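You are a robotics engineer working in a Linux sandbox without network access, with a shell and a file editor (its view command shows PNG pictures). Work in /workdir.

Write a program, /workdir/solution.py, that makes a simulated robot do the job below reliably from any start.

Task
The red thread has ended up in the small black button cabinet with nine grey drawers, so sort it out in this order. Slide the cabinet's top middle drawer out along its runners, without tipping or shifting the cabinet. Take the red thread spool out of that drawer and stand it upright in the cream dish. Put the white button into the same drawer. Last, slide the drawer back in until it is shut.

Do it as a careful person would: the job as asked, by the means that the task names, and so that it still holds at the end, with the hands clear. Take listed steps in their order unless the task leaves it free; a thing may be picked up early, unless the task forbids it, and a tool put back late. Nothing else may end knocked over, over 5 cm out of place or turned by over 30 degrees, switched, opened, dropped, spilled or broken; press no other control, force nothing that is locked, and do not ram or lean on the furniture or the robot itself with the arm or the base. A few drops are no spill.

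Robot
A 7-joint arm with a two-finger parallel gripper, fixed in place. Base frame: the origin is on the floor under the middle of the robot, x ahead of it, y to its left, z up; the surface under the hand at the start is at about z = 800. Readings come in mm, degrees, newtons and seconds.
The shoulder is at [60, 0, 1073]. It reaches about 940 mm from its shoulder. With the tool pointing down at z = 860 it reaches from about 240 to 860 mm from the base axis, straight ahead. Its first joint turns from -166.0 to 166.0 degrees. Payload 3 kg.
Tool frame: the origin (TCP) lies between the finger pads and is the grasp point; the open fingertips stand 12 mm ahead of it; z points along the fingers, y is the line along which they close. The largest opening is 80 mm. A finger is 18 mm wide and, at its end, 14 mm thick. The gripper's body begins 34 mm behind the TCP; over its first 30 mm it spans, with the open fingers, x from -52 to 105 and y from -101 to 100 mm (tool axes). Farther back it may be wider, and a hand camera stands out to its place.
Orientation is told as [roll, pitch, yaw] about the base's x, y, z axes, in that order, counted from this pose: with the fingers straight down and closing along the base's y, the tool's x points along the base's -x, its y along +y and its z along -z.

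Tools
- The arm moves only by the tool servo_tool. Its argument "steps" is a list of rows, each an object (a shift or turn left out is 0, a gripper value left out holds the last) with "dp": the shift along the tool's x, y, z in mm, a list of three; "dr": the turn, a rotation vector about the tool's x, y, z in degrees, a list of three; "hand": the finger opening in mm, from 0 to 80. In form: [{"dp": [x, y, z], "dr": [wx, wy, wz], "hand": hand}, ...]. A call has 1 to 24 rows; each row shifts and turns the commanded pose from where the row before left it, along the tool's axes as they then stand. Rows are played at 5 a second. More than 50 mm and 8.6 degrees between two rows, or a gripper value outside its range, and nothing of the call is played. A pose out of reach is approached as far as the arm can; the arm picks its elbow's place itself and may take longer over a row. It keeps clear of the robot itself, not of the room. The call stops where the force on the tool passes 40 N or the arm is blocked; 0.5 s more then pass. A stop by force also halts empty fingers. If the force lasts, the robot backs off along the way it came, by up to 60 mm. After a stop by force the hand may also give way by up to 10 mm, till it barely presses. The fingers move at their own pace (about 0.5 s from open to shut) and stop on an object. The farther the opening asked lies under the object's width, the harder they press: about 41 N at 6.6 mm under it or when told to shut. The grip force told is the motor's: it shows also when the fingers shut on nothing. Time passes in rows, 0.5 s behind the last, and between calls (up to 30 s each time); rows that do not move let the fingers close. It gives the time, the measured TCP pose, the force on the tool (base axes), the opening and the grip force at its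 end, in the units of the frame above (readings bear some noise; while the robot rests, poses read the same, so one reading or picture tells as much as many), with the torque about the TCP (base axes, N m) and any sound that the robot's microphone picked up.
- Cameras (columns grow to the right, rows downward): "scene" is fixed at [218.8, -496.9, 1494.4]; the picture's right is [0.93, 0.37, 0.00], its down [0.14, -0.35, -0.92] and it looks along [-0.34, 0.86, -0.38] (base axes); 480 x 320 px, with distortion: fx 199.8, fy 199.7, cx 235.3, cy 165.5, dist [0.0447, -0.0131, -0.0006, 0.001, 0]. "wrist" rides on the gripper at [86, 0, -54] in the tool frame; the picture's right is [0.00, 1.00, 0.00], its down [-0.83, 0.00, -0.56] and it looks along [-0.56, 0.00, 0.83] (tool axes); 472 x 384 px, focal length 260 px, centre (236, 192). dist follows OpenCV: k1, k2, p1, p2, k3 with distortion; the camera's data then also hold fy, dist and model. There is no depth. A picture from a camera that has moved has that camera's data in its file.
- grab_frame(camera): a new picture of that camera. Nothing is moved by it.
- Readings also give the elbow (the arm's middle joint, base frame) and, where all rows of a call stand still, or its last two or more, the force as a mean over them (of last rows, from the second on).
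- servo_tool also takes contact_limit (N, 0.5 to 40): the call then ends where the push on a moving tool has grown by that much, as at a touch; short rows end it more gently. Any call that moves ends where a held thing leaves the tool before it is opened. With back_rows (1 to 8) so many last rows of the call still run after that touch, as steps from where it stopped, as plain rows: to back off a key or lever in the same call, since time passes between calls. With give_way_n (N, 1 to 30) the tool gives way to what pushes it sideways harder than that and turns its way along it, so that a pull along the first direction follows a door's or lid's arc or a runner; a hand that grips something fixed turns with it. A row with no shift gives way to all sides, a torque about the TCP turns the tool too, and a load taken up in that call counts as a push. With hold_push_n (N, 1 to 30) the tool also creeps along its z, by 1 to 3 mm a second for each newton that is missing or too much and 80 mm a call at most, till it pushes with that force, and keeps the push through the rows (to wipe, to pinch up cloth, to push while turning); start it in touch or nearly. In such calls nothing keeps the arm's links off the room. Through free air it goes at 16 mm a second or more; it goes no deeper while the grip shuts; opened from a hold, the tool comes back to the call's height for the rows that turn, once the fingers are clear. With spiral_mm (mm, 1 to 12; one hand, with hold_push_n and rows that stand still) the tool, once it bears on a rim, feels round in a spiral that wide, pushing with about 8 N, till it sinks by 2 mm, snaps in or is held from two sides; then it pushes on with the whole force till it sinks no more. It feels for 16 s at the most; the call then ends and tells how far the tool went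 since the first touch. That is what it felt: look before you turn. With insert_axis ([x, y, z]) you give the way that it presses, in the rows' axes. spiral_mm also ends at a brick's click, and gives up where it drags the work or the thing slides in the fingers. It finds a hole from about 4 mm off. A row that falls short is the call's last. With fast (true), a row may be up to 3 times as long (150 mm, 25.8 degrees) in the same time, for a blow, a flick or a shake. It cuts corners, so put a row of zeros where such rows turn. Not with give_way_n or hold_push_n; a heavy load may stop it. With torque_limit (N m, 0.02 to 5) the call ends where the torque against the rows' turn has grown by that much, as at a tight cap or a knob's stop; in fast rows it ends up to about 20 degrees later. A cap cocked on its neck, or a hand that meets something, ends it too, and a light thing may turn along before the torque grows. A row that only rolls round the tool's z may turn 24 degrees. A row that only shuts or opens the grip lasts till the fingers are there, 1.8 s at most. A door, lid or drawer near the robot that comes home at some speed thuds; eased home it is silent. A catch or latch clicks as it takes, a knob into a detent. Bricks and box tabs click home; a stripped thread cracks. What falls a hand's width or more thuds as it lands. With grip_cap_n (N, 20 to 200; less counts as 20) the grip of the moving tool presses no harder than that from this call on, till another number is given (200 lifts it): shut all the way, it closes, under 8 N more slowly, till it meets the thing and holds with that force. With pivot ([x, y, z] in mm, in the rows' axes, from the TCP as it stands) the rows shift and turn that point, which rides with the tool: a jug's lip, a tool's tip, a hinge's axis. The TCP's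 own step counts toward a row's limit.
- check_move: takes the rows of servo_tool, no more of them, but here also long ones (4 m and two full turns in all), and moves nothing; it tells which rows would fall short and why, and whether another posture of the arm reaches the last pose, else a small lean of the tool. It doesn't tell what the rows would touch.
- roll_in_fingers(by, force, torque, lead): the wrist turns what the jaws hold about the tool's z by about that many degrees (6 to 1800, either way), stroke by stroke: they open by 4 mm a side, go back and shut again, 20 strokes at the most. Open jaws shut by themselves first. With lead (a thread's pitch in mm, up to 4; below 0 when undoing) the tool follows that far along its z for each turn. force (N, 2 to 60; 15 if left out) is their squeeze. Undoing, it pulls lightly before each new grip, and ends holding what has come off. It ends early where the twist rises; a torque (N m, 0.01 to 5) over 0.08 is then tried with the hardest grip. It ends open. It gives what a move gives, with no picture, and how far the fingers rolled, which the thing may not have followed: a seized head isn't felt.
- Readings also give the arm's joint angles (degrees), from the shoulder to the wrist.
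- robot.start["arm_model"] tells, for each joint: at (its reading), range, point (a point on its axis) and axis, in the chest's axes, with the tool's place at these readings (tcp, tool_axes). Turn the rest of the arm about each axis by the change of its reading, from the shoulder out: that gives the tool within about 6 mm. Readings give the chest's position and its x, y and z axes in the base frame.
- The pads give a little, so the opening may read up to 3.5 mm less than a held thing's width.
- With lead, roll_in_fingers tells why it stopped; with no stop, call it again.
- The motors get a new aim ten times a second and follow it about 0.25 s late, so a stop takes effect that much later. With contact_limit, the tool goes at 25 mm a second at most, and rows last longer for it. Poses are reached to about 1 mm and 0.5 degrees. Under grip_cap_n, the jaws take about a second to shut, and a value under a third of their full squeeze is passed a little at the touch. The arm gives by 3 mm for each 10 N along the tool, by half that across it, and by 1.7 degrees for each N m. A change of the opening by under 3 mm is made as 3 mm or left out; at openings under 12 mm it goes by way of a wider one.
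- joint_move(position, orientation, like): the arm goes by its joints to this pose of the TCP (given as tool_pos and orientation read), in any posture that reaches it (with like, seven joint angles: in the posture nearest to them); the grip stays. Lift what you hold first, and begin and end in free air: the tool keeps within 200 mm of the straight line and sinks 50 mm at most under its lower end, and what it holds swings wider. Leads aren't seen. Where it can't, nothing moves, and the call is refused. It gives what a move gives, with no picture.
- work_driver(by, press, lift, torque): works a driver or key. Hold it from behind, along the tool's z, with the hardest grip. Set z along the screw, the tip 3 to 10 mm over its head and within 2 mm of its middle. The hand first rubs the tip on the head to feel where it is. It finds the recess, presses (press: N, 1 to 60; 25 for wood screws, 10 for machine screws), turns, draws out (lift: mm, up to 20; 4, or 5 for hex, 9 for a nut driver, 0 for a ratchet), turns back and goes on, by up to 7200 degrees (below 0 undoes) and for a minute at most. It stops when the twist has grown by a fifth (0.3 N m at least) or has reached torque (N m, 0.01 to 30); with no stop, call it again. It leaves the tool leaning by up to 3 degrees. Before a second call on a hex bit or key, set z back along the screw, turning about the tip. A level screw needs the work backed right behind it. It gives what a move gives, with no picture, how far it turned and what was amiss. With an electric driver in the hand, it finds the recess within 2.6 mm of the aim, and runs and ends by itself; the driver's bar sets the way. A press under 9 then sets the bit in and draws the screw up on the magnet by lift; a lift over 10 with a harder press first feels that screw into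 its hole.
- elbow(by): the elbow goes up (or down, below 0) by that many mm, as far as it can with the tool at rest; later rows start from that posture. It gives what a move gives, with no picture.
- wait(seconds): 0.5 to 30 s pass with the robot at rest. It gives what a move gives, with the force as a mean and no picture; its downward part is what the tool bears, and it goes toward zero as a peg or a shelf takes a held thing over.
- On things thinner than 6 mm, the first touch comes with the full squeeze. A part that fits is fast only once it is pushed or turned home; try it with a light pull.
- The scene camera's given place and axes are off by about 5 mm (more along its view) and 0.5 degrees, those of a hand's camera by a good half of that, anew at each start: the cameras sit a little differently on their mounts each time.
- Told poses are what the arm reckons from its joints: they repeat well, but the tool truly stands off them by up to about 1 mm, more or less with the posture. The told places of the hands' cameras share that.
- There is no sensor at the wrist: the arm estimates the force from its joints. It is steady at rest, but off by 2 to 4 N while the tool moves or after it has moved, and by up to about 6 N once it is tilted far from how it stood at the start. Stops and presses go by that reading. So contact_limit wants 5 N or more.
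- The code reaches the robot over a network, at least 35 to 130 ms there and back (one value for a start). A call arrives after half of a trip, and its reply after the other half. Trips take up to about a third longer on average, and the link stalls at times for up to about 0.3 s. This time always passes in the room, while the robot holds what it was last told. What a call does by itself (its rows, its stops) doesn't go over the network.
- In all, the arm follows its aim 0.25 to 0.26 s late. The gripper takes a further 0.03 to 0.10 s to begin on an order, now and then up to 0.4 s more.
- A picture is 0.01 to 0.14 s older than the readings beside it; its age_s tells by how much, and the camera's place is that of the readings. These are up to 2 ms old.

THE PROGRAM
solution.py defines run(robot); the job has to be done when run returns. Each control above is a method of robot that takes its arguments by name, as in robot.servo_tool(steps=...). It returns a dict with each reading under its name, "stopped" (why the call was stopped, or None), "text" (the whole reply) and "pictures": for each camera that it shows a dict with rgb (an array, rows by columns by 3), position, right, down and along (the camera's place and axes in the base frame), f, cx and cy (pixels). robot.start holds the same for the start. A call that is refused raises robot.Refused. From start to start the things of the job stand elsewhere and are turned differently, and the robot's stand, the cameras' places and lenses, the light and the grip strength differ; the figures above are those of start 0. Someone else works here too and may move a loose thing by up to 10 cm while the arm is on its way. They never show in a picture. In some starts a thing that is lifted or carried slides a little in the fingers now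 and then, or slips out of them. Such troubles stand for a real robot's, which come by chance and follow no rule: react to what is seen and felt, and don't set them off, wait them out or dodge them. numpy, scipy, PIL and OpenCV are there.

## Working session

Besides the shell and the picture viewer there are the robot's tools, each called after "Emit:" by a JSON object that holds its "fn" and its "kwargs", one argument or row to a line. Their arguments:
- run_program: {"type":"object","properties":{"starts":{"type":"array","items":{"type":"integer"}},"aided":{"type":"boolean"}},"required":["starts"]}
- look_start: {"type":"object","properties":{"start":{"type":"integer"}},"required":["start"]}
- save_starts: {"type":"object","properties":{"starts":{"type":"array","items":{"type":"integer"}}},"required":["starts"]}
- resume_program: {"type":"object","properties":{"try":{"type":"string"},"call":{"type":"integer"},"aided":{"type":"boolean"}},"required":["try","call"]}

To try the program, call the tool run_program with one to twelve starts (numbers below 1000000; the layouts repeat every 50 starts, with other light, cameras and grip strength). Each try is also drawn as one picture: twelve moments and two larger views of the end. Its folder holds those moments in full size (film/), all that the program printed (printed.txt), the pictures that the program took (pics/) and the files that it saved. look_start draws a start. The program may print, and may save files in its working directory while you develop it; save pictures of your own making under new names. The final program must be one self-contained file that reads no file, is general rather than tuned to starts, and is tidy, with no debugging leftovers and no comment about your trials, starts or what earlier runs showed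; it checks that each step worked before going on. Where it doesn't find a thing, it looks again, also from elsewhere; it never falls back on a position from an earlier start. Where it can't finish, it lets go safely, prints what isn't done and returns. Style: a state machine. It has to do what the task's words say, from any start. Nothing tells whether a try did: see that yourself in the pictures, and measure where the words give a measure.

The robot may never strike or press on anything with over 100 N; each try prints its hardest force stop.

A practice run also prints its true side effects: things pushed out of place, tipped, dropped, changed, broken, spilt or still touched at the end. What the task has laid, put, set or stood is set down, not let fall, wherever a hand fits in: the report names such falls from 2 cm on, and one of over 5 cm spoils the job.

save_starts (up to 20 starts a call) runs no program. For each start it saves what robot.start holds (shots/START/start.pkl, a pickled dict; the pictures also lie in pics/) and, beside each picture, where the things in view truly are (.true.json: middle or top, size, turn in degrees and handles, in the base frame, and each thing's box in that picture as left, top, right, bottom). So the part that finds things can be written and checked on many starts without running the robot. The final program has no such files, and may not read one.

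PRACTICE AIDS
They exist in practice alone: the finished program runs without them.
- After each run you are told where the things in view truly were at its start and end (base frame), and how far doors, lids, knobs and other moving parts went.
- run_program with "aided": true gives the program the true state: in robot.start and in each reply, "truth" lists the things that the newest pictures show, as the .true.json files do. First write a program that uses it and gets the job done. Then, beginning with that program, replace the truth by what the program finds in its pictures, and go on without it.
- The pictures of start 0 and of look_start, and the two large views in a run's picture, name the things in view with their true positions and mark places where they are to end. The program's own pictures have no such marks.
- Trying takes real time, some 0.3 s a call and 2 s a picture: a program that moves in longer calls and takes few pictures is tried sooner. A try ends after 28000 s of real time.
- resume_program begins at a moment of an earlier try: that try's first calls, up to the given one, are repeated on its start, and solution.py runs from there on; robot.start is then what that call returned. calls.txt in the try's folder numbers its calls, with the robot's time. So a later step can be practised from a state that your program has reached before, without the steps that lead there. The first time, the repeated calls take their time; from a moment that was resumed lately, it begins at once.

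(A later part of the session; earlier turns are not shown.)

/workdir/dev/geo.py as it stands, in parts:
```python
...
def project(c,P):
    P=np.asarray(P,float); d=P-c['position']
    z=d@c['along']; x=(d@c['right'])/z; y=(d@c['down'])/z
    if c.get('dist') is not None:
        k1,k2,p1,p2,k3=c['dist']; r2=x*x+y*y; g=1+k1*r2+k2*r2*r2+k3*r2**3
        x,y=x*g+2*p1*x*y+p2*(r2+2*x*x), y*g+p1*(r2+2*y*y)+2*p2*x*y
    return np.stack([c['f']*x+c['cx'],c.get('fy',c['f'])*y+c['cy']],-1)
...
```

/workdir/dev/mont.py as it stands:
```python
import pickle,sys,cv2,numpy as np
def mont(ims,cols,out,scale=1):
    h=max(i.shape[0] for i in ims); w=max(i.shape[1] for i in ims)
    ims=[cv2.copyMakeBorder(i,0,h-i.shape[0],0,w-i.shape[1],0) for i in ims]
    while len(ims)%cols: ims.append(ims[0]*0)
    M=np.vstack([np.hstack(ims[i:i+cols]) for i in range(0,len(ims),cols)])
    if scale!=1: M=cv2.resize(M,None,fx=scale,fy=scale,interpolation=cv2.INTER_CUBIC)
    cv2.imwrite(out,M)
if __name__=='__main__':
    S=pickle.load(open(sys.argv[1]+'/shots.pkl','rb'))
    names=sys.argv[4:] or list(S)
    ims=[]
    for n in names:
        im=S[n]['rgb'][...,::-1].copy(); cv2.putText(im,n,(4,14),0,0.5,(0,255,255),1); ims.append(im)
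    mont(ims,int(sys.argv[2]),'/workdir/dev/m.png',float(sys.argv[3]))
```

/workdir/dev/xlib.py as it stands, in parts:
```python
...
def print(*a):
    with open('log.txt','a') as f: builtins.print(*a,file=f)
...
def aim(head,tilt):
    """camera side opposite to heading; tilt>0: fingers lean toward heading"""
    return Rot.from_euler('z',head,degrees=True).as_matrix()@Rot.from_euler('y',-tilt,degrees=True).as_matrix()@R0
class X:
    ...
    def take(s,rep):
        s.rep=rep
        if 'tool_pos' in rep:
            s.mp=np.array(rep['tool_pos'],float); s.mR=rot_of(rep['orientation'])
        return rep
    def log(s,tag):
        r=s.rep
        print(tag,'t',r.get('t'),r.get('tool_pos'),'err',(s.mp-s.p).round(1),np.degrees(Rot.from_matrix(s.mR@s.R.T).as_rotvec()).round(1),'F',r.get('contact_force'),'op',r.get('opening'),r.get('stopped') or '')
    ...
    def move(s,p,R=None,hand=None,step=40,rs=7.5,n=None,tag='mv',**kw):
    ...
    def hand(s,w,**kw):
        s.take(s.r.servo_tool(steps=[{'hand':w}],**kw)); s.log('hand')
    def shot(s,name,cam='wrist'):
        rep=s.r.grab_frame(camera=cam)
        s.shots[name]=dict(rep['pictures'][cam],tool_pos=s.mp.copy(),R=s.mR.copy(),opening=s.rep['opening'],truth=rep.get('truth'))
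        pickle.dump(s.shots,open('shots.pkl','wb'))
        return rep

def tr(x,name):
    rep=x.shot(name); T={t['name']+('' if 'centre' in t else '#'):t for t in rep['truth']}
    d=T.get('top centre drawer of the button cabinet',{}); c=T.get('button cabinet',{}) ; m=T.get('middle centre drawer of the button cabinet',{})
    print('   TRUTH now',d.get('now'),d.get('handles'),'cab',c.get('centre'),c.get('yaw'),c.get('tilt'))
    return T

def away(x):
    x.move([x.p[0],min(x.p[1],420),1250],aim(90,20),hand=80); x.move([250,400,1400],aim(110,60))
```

```bash
cd /workdir; grep -v -E '^(mv|hand)' runs/009_start5/log.txt | sed 's/\.0,/,/g'
```

```text
   TRUTH now 0.0 [[230, 673, 1003.0]] cab [230, 775, 920.0] -90.0 0
VARIANT 4 4 0 4
press t 9.8 [230.9, 680.9, 1002.8] err [ 0.9 -0.1  3.9] [0.4 0.1 0.1] F [-1.7, -1.6, 6.3] op 55.2 
pull t 13.0 [231.5, 632.3, 1002.7] err [1.5 1.3 3.8] [ 0.5  0.1 -0.1] F [-1.1, 7, 7.0] op 55.2 
   TRUTH now 46.1 [[234, 624, 1002.0]] cab [233, 772, 920.0] -90.0 0
pull t 16.6 [231.2, 581.8, 999.7] err [1.2 0.8 0.8] [ 0.3  0.3 -0.1] F [-0.5, 7, 3.4] op 55.2 
   TRUTH now 88.3 [[234, 573, 998.0]] cab [233, 767, 923.0] -90.0 2
push t 23.0 [231.1, 675, 1002.3] err [ 1.1 -1.   5.4] [0.5 0.  0. ] F [-1.2, -2.4, 7.8] op 55.2 
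push t 24.4 [231.9, 680.2, 1002.0] err [ 1.9 -1.8  1.1] [ 0.1 -0.  -0.1] F [-1.8, -2.1, 2.3] op 55.2 
   TRUTH now 0.0 [[234, 672, 1003.0]] cab [234, 774, 920.0] -90.0 0
VARIANT 6 4 0 4
press t 32.3 [235.1, 678.6, 1002.5] err [ 1.1 -1.4  5.9] [0.7 0.  0.2] F [-2.2, -1, 10.8] op 54.9 
pull t 35.5 [235.4, 629.9, 1001.5] err [ 1.4 -0.1  3.9] [0.7 0.1 0.3] F [-0.3, 5.8, 6.5] op 54.9 
   TRUTH now 43.9 [[237, 624, 1001.0]] cab [236, 771, 921.0] -90.0 1
pull t 38.9 [234.9, 580.3, 1001.1] err [0.9 0.3 2.5] [0.3 0.2 0.1] F [-1.3, 5.5, 5.2] op 54.9 
   TRUTH now 86.8 [[237, 573, 1001.0]] cab [236, 764, 921.0] -90.0 1
push t 45.3 [235, 672.7, 1001.7] err [ 1.  -2.3  5.1] [ 0.3 -0.1 -0.1] F [-2.1, -3, 8.5] op 54.9 
push t 47.0 [235.9, 678.8, 1001.6] err [ 1.9 -2.2  1. ] [-0.2  0.   0. ] F [-1.9, -2, 0.0] op 54.6 
   TRUTH now 0.0 [[238, 672, 1003.0]] cab [238, 774, 920.0] -90.0 0
VARIANT 4 4 2 4
press t 54.3 [239, 678, 1003.8] err [ 1.  -2.   4.2] [0.4 0.  0.1] F [0.9, -1.4, 4.9] op 54.9 
pull t 57.5 [239.3, 630.1, 1003.8] err [1.3 0.1 4.2] [0.4 0.  0.1] F [-0.9, 7.8, 4.6] op 54.9 
   TRUTH now 46.1 [[241, 624, 1003.0]] cab [240, 772, 920.0] -90.0 0
pull t 60.9 [238.9, 580, 1002.4] err [0.9 0.  2.8] [ 0.3  0.1 -0. ] F [-0.5, 8.5, 2.4] op 54.9 
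   TRUTH now 90.3 [[241, 574, 1001.0]] cab [240, 767, 921.0] -90.0 1
push t 67.3 [238.8, 672.8, 1002.8] err [ 0.8 -2.2  5.2] [ 0.1 -0.2  0.2] F [-2.5, -4.8, 6.6] op 54.9 
push t 68.7 [239.7, 679.4, 1002.9] err [ 1.7 -1.6  1.3] [-0.2 -0.1  0.1] F [-1.8, -3.2, 0.1] op 54.9 
   TRUTH now 0.0 [[242, 673, 1003.0]] cab [242, 775, 920.0] -90.0 0
VARIANT 6 5 4 4
press t 75.7 [243, 679.3, 1004.7] err [ 1.  -1.7  6.4] [0.6 0.1 0.4] F [-1.8, -3.5, 7.4] op 54.9 
pull t 78.9 [242.9, 631.3, 1004.7] err [0.9 0.3 5.9] [ 0.8 -0.   0. ] F [-1.9, 6.7, 6.3] op 54.9 
   TRUTH now 44.3 [[245, 625, 1002.0]] cab [245, 772, 920.0] -90.0 0
pull t 82.3 [243.1, 581.2, 1002.0] err [1.1 0.2 2.7] [0.4 0.1 0.1] F [0.2, 7.3, 3.1] op 54.9 
   TRUTH now 87.0 [[245, 575, 999.0]] cab [245, 766, 922.0] -90.0 2
push t 88.7 [243.1, 673.6, 1003.6] err [ 1.1 -2.4  5.3] [0.2 0.1 0.2] F [-4.5, -4.5, 6.8] op 54.9 
push t 90.2 [243.8, 679.1, 1003.5] err [ 1.8 -2.9  1.2] [0.  0.1 0.1] F [-1.4, -4.5, 0.5] op 54.9 
   TRUTH now 0.0 [[246, 673, 1003.0]] cab [246, 775, 920.0] -90.0 0
VARIANT 4 4 0 1.5
press t 97.7 [247.4, 678.8, 1004.4] err [ 1.4 -2.2  4. ] [0.1 0.2 0.4] F [-1.2, -3.4, 2.5] op 54.9 
pull t 105.8 [247.3, 631.3, 1004.3] err [1.3 0.3 3.9] [0.4 0.2 0.1] F [-2.5, 7.2, 5.2] op 54.9 
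   TRUTH now 43.2 [[249, 625, 1003.0]] cab [249, 770, 920.0] -90.0 0
pull t 114.1 [247.2, 582.3, 1001.7] err [1.2 1.3 1.3] [0.3 0.2 0.1] F [-1.2, 7.2, 3.0] op 54.9 
   TRUTH now 84.1 [[249, 576, 999.0]] cab [249, 765, 922.0] -90.0 2
push t 120.5 [247.8, 674.8, 1003.7] err [ 1.8 -1.2  5.3] [ 0.4 -0.1  0.1] F [-2.8, -7.3, 12.2] op 54.9 
push t 121.9 [248.3, 680.7, 1003.6] err [ 2.3 -1.3  1.2] [0.1 0.1 0.2] F [0.2, -2.9, 3.3] op 54.9 
   TRUTH now 0.0 [[250, 674, 1003.0]] cab [251, 776, 920.0] -90.0 0
VARIANT 4 4 0 10
press t 129.2 [250.6, 681.4, 1002.9] err [ 0.6 -0.6  3.9] [0.4 0.  0.1] F [-0.5, -2.7, 6.2] op 54.9 
pull t 130.8 [251, 633.6, 1002.9] err [1.  1.6 3.9] [0.5 0.1 0.1] F [-1.1, 8.2, 5.8] op 54.9 
   TRUTH now 47.4 [[253, 626, 1003.0]] cab [253, 776, 920.0] -90.0 0
pull t 132.6 [251, 583, 1000.9] err [1.  1.  1.9] [ 0.3  0.2 -0. ] F [-1.8, 6.7, 3.4] op 54.9 
   TRUTH now 90.9 [[253, 576, 1000.0]] cab [253, 770, 922.0] -90.0 1
push t 139.0 [251.1, 676, 1002.5] err [ 1.1 -1.   5.5] [ 0.5  0.1 -0. ] F [-2.9, -5.6, 9.9] op 54.9 
push t 140.5 [252.1, 682, 1002.5] err [ 2.1 -1.   1.5] [ 0.1  0.2 -0.2] F [-1.1, -4.3, 2.8] op 54.9 
   TRUTH now 0.0 [[254, 675, 1003.0]] cab [254, 777, 920.0] -90.0 0
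```

```bash
cd /workdir; cat > dev/e7.py <<'E'
def things(T,name): return [t for t in T if t['name']==name and 'centre' in t]
def run(robot):
    x=X(robot)
    R=aim(90,35)
    x.move([280,440,1200],aim(90,10)); T=tr(x,'a')
    h0=np.array(T['top centre drawer of the button cabinet']['handles'][0]); X0,Yf=h0[0],h0[1]+22
    h=h0+[0,8,0]
    x.move(h-60*R[:,2],R,hand=68); x.move(h,R,step=15); x.hand(0)
    z0=x.mp[2]-h[2]
    x.move(h+[0,0,z0-4],R,tag='press')
    x.move(h+[0,-44,z0-4],R,step=9,tag='pull'); tr(x,'p')
    x.hand(68); x.move(x.p-70*R[:,2],R)
    V=aim(0,0)
    x.move([X0,Yf-70,1100],aim(45,10)); x.move([X0,Yf-20,1070],V,hand=0); tr(x,'s0')
    x.move([X0,Yf-20,1034],V,contact_limit=6,tag='insert'); tr(x,'s1')
    x.move([X0,Yf-15,1034],V,tag='brace'); tr(x,'s2')
    w=np.linspace(0,78,21)
    rows=[{'dp':(V.T@np.array([0,-(w[1]-w[0])/2,0])).tolist(),'hand':float(w[i])} for i in range(20)]+[{'hand':78}]
    x.take(robot.servo_tool(steps=rows)); x.p=x.p+[0,-39,0]; x.log('spread'); tr(x,'s3')
    x.hand(70); x.move(x.p+[0,0,50],V); 
    x.move([X0,Yf-50,1110],aim(90,0),hand=44); rep=x.shot('o'); T=tr(x,'o')
    sp=np.array(things(rep['truth'],'thread spool')[0]['centre']); print(sp)
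    for tilt in (0,15,25):
        R=aim(90,tilt)
        x.move([sp[0],sp[1],1030],R); x.shot('pre%d'%tilt)
        x.move([sp[0],sp[1],990],R,step=3,contact_limit=5,tag='touch %d'%tilt); tr(x,'t%d'%tilt)
        x.move([sp[0],sp[1],1030],R)
    R=aim(90,0)
    x.move([sp[0],sp[1],1030],R); x.move([sp[0],sp[1],1003],R,step=10); x.hand(0); x.shot('g')
    x.move([sp[0],sp[1],1085],R,step=20,tag='lift'); x.shot('g1')
    spot=np.array([X0+70,Yf-230,0])
    x.move(spot+[0,0,1060],R); x.move(spot+[0,0,850],R); x.move(spot+[0,0,825],R,step=3,contact_limit=5,tag='set'); x.shot('g2')
    x.hand(44); x.move(spot+[0,0,890],R); rep=x.shot('g3'); print(things(rep['truth'],'thread spool'))
    sp=np.array(things(rep['truth'],'thread spool')[0]['centre']); sp[2]=840
    R=aim(90,40)
    x.move(sp-50*R[:,2],R); x.shot('r0'); x.move(sp,R,step=10,contact_limit=6); x.shot('r1'); x.hand(0); x.shot('r2')
    x.move(sp+[0,0,45],R); dish=np.array([t for t in robot.start['truth'] if 'dish' in t['name'] and 'top' in t][0]['top'])
    x.move([dish[0],dish[1]-45,885],R); rep=x.shot('d0'); print([t for t in rep['truth'] if 'dish' in t['name']])
    dish=np.array([t for t in rep['truth'] if 'dish' in t['name'] and 'top' in t][0]['top'])
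    x.move([dish[0],dish[1]-10,862],R); x.shot('d1');x.move([dish[0],dish[1]-10,838],R,step=3,contact_limit=5,tag='set'); x.shot('d2')
    x.hand(44); x.move(x.p-60*R[:,2],R); rep=x.shot('d3'); print(things(rep['truth'],'thread spool'))
    x.move([X0,Yf-230,950],aim(90,0)); 
    b=np.array([238,356,802.]); R=aim(90,0)
    x.move([b[0],b[1],880],R,hand=36); rep=x.shot('b0'); print(things(rep['truth'],'button'))
    b=min((np.array(t['centre']) for t in things(rep['truth'],'button')),key=lambda c:np.linalg.norm(c-b))
    x.move([b[0],b[1],822],R);x.move([b[0],b[1],805],R,step=2,contact_limit=5,tag='table'); x.shot('b1')
    x.move(x.p+[0,0,1],R,tag='up'); x.hand(0); x.shot('b2')
    x.move([b[0],b[1],1070],R); x.shot('b3')
    x.move([X0,Yf-70,1070],R); x.move([X0,Yf-70,1010],R);x.move([X0,Yf-70,990],R,step=3,contact_limit=5,tag='touch'); x.shot('b4')
    x.hand(36); rep=x.shot('b5'); print(things(rep['truth'],'button'))
    x.move([X0,Yf-50,1110],R); x.shot('b6')
    away(x)
E
cat dev/xlib.py dev/e7.py > solution.py
```

```text
(no output)
```

Emit:
{"fn": "run_program", "kwargs": {
  "starts": [25],
  "aided": true
}}

```text
start 25: the program ran to its end; ended at 88 s after 89 calls; force stops 0; side effects: notions tipped; blue button tipped; grey button tipped; pink button tipped; black button was pushed out of place; pink button was pushed out of place; picture: runs/010_start25/film.png
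truly, at the start (base frame, mm): top centre drawer of the button cabinet middle [330.0, 668.0, 987.0], slid to 0.0 (shut 0.0, open 115.0); button dish top [294.0, 454.0, 806.0], turned -116.0 degrees; button middle [238.0, 356.0, 802.0], turned 68.0 degrees; top left drawer of the button cabinet middle [231.0, 668.0, 987.0], slid to 0.0 (shut 0.0, open 115.0)
truly, at the end (base frame, mm): top centre drawer of the button cabinet middle [334.0, 501.0, 995.0], slid to 102.9 (shut 0.0, open 115.0); top centre drawer of the button cabinet top [334.0, 481.0, 1014.0], turned 90.0 degrees
truly, parts that move: top centre drawer of the button cabinet slides from 0 (shut) to 115 (open) mm: 0 at the start, 0 to 115 on the way, 102.9 at the end; top left drawer of the button cabinet slides from 0 (shut) to 115 (open) mm: 0 at the start, 0 to 0 on the way, -0 at the end; top right drawer of the button cabinet slides from 0 (shut) to 115 (open) mm: 0 at the start, 0 to 0 on the way, -0 at the end; middle left drawer of the button cabinet slides from 0 (shut) to 115 (open) mm: 0 at the start, 0 to 0 on the way, -0 at the end; middle centre drawer of the button cabinet slides from 0 (shut) to 115 (open) mm: 0 at the start, 0 to 0 on the way, -0 at the end; middle right drawer of the button cabinet slides from 0 (shut) to 115 (open) mm: 0 at the start, 0 to 0 on the way, -0 at the end; bottom left drawer of the button cabinet slides from 0 (shut) to 115 (open) mm: 0 at the start, 0 to 1.3 on the way, 1.3 at the end; bottom centre drawer of the button cabinet slides from 0 (shut) to 115 (open) mm: 0 at the start, 0 to 0 on the way, -0 at the end
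```

```bash
cd /workdir; grep -v -E '^(mv.*op [0-9.]+ $)' runs/010_start25/log.txt | sed 's/\.0,/,/g' | cut -c1-260; python3 dev/mont.py runs/010_start25 6 0.68
```

```text
   TRUTH now 0.0 [[330, 573, 1003.0]] cab [330, 675, 920.0] -90.0 0
hand t 7.8 [330.2, 579.9, 1002.4] err [ 0.2 -1.1 -0.6] [-0.4  0.  -0.3] F [2.2, -1.2, 0.8] op 54.7 
press t 8.6 [330.3, 580.4, 1002.3] err [ 0.3 -0.6  3.9] [ 0.   0.  -0.2] F [-0.5, -1.4, 8.3] op 54.7 
pull t 10.2 [330.2, 538.8, 1002.3] err [0.2 1.8 3.9] [ 0.2 -0.1 -0.3] F [0.8, 4.7, 8.1] op 54.7 
   TRUTH now 41.5 [[330, 532, 1003.0]] cab [330, 675, 920.0] -90.0 0
hand t 11.6 [330.1, 538.8, 1002.3] err [0.1 1.8 3.9] [ 0.2 -0.1 -0.2] F [-0.6, 1.2, 2.0] op 67.7 
   TRUTH now 41.5 [[330, 532, 1003.0]] cab [330, 675, 920.0] -90.0 0
insert t 19.0 [329.5, 575.1, 1033.6] err [-0.5  0.1 -0.4] [0.  0.2 0. ] F [-0.3, 0.6, -0.5] op 0.0 
   TRUTH now 41.5 [[330, 532, 1003.0]] cab [330, 675, 920.0] -90.0 0
brace t 19.8 [329.9, 580.1, 1032.7] err [-0.1  0.1 -1.3] [0.  0.2 0. ] F [-1.2, -1.2, 0.5] op 0.0 
   TRUTH now 41.5 [[330, 532, 1003.0]] cab [330, 675, 920.0] -90.0 0
spread t 24.6 [329.8, 542.6, 1034.2] err [-0.2  1.6  0.2] [0.2 0.  0.2] F [-0.3, 3.5, 1.4] op 77.5 
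   TRUTH now 110.9 [[330, 465, 1003.0]] cab [330, 678, 920.0] -90.0 0
hand t 25.7 [330.6, 541.9, 1033.2] err [ 0.6  0.9 -0.8] [0.2 0.  0.2] F [-1, -0.5, 0.3] op 70.4 
   TRUTH now 110.9 [[330, 465, 1003.0]] cab [330, 678, 920.0] -90.0 0
[330. 554. 988.]
touch 0 t 32.7 [330.1, 554.6, 1018.7] err [0. 0. 0.] [0. 0. 0.] F [-0.2, -0.6, 3.6] op 44.2 stopped in row 6: the force on the tool changed by as much as was asked; the commanded pose now lies on the row's line, as far along as the tool got
   TRUTH now 110.9 [[330, 465, 1003.0]] cab [330, 678, 920.0] -90.0 0
touch 15 t 36.3 [330.1, 554.8, 1021.4] err [0. 0. 0.] [0. 0. 0.] F [-0.5, -0.7, 3.1] op 44.2 stopped in row 6: the force on the tool changed by as much as was asked; the commanded pose now lies on the row's line, as far along as the tool got
   TRUTH now 110.9 [[330, 465, 1003.0]] cab [330, 678, 920.0] -90.0 0
touch 25 t 39.5 [329.9, 553.9, 1023.9] err [0. 0. 0.] [0. 0. 0.] F [-0.7, -0.7, 3.1] op 44.5 stopped in row 4: the force on the tool changed by as much as was asked; the commanded pose now lies on the row's line, as far along as the tool got
   TRUTH now 110.9 [[330, 465, 1003.0]] cab [330, 678, 920.0] -90.0 0
hand t 44.1 [330.2, 554.2, 1002.9] err [ 0.2  0.2 -0.1] [-0.2  0.2 -0.1] F [-1, -0.9, 0.3] op 16.7 
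lift t 45.7 [330, 553.4, 1085.0] err [ 0.  -0.6  0. ] [-0.2  0.2 -0.1] F [-0.2, -0.1, -0.8] op 16.7 
set t 51.9 [400.2, 365.1, 829.7] err [0. 0. 0.] [0. 0. 0.] F [-1.9, 0.1, 0.6] op 16.7 stopped in row 9: the force on the tool changed by as much as was asked; the commanded pose now lies on the row's line, as far along as the tool got
hand t 52.9 [400.1, 365.1, 829.7] err [-0.1  0.   0. ] [0. 0. 0.] F [-2.1, 0, 0.2] op 43.9 
[{'name': 'thread spool', 'centre': [400, 366, 821.0], 'size': [28, 28, 43.0], 'yaw': -88, 'tilt': 0, 'foot_top_z': [800, 843.0]}]
hand t 59.9 [399.9, 365.8, 840.1] err [-0.1 -0.2  0.1] [-0.1  0.1 -0. ] F [1.4, 0.4, 1.1] op 26.5 
[{'name': 'button dish', 'top': [294, 454, 806.0], 'size': [60, 60.0], 'yaw': -116.0}, {'name': 'button dish', 'centre': [294, 454, 813.0], 'size': [110, 107, 26.0], 'yaw': -116, 'tilt': 0, 'foot_top_z': [800, 826.0]}]
set t 65.2 [294.1, 443.8, 847.0] err [0. 0. 0.] [0. 0. 0.] F [0.8, -0.7, 2.0] op 26.5 stopped in row 7: the force on the tool changed by as much as was asked; the commanded pose now lies on the row's line, as far along as the tool got
hand t 66.2 [294, 443.8, 847.0] err [-0.1  0.   0. ] [-0.1  0.  -0. ] F [0.4, -0.7, 1.9] op 43.5 
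[{'name': 'thread spool', 'centre': [294, 444, 828.0], 'size': [28, 28, 43.0], 'yaw': -88, 'tilt': 0, 'foot_top_z': [807, 850.0]}]
[{'name': 'button', 'centre': [238, 356, 802.0], 'size': [22, 21, 4.0], 'yaw': 68, 'tilt': 0, 'foot_top_z': [800, 804.0]}, {'name': 'button', 'centre': [550, 370, 802.0], 'size': [22, 21, 4.0], 'yaw': -90, 'tilt': 0, 'foot_top_z': [800, 804.0]}]
table t 73.4 [238.2, 355.4, 812.5] err [0. 0. 0.] [0. 0. 0.] F [-1, 0.2, 4.1] op 35.7 stopped in row 7: the force on the tool changed by as much as was asked; the commanded pose now lies on the row's line, as far along as the tool got
up t 74.3 [238.4, 355.4, 813.5] err [0.2 0.  0. ] [-0.1 -0.1  0.1] F [-0.9, -0.1, 1.5] op 35.7 
hand t 75.2 [238.4, 355.4, 813.4] err [ 0.2  0.  -0.1] [-0.1 -0.1  0.1] F [-0.9, 0.1, 1.3] op 20.1 
touch t 81.6 [329.9, 525.2, 998.4] err [0. 0. 0.] [0. 0. 0.] F [0.1, -1.3, 1.7] op 20.1 stopped in row 6: the force on the tool changed by as much as was asked; the commanded pose now lies on the row's line, as far along as the tool got
hand t 82.7 [330, 525.2, 998.4] err [0.1 0.  0. ] [0. 0. 0.] F [0.7, -0.8, 0.7] op 34.3 
[{'name': 'button', 'centre': [330, 526, 968.0], 'size': [22, 21, 4.0], 'yaw': 68, 'tilt': 0, 'foot_top_z': [967, 970.0]}, {'name': 'button', 'centre': [550, 370, 802.0], 'size': [22, 21, 4.0], 'yaw': -90, 'tilt': 0, 'foot_top_z': [800, 804.0]}]
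```

View /workdir/dev/m.png

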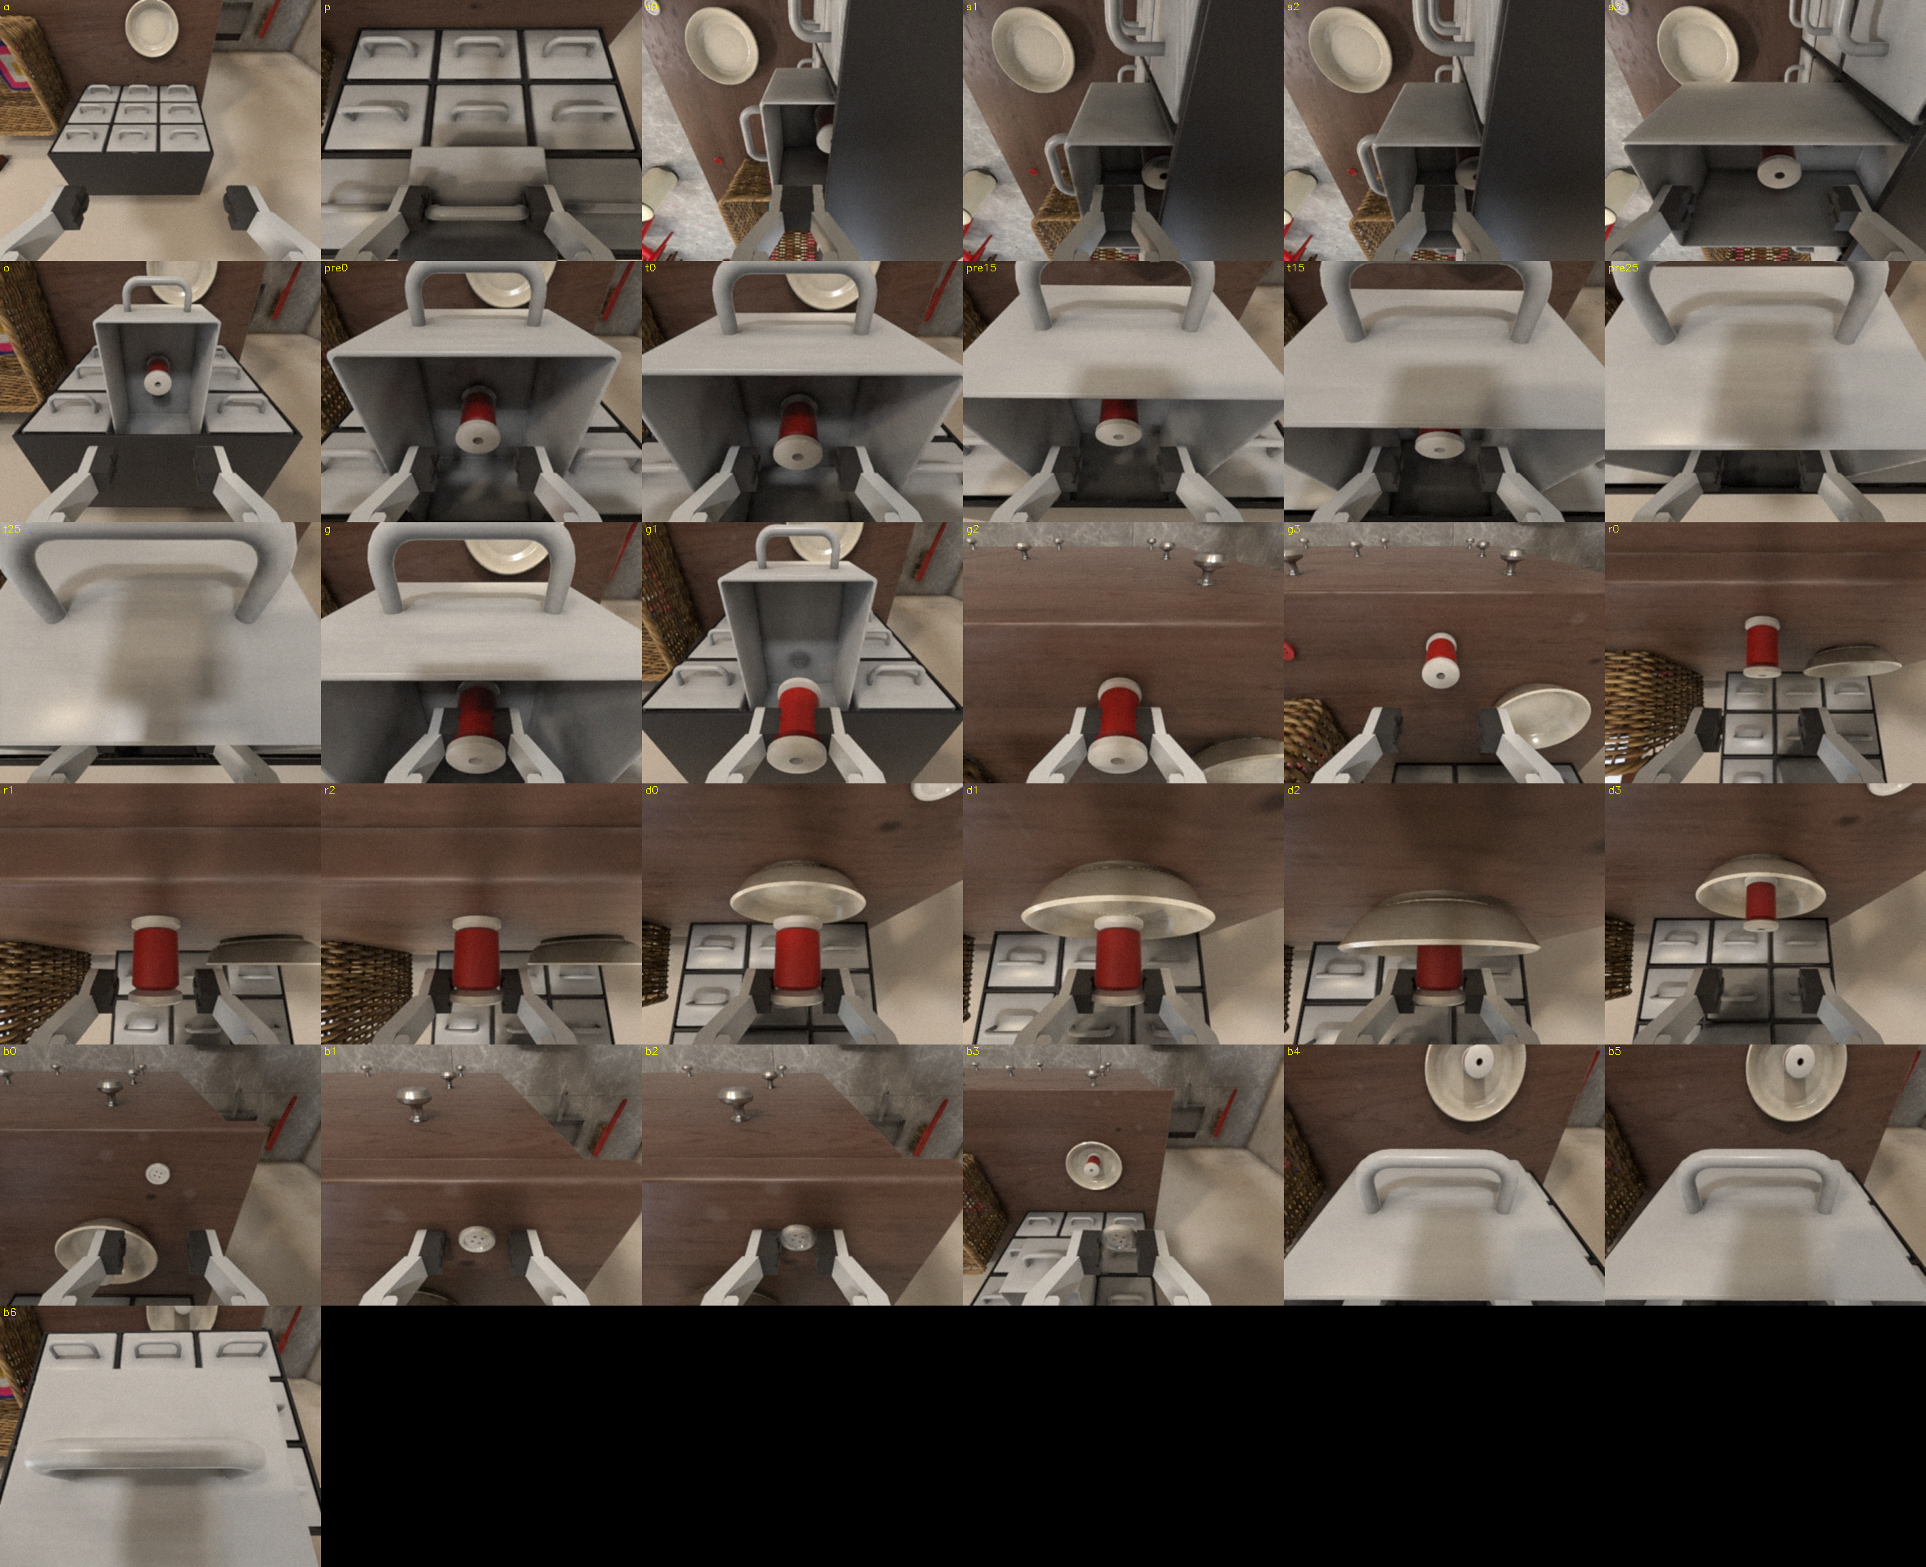

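```bash
cd /workdir/dev; python3 - <<'E'
from geo import *; from mont import mont
S=pickle.load(open('../runs/010_start25/shots.pkl','rb'))
A=np.array([np.r_[c['R'].T@(c['position']-c['tool_pos']),np.degrees(c['R'].T@c['along'])] for c in S.values()])
print(A.mean(0).round(2),A.std(0).round(2))
ims=[pickle.load(open(f'../shots/{s}/start.pkl','rb'))['pictures']['wrist']['rgb'] for s in range(50)]
M=np.mean(ims,0).astype(np.uint8)[...,::-1]
def crop(im,x0,x1):
    c=cv2.resize(np.ascontiguousarray(im[255:384,x0:x1]),None,fx=5,fy=5,interpolation=cv2.INTER_CUBIC)
    c=np.clip(255*(c/255.)**0.7,0,255).astype(np.uint8)
    for x in range(x0,x1,10): cv2.putText(c,str(x),((x-x0)*5,10),0,0.35,(0,255,0),1); cv2.line(c,((x-x0)*5,12),((x-x0)*5,20),(0,255,0))
    for y in range(260,384,10): cv2.putText(c,str(y),(0,(y-255)*5),0,0.35,(0,255,0),1); cv2.line(c,(25,(y-255)*5),(35,(y-255)*5),(0,255,0))
    return c
T=pickle.load(open('../runs/004_start25/shots.pkl','rb'))['c0']['rgb'][...,::-1]
mont([crop(M,0,150),crop(M,320,470),crop(T,0,150),crop(T,320,470)],2,'m.png')
E
```

```text
[ 8.621e+01 -3.800e-01 -5.416e+01 -3.222e+01 -1.000e-02  4.738e+01] [0.24 0.21 0.19 0.04 0.04 0.02]
```

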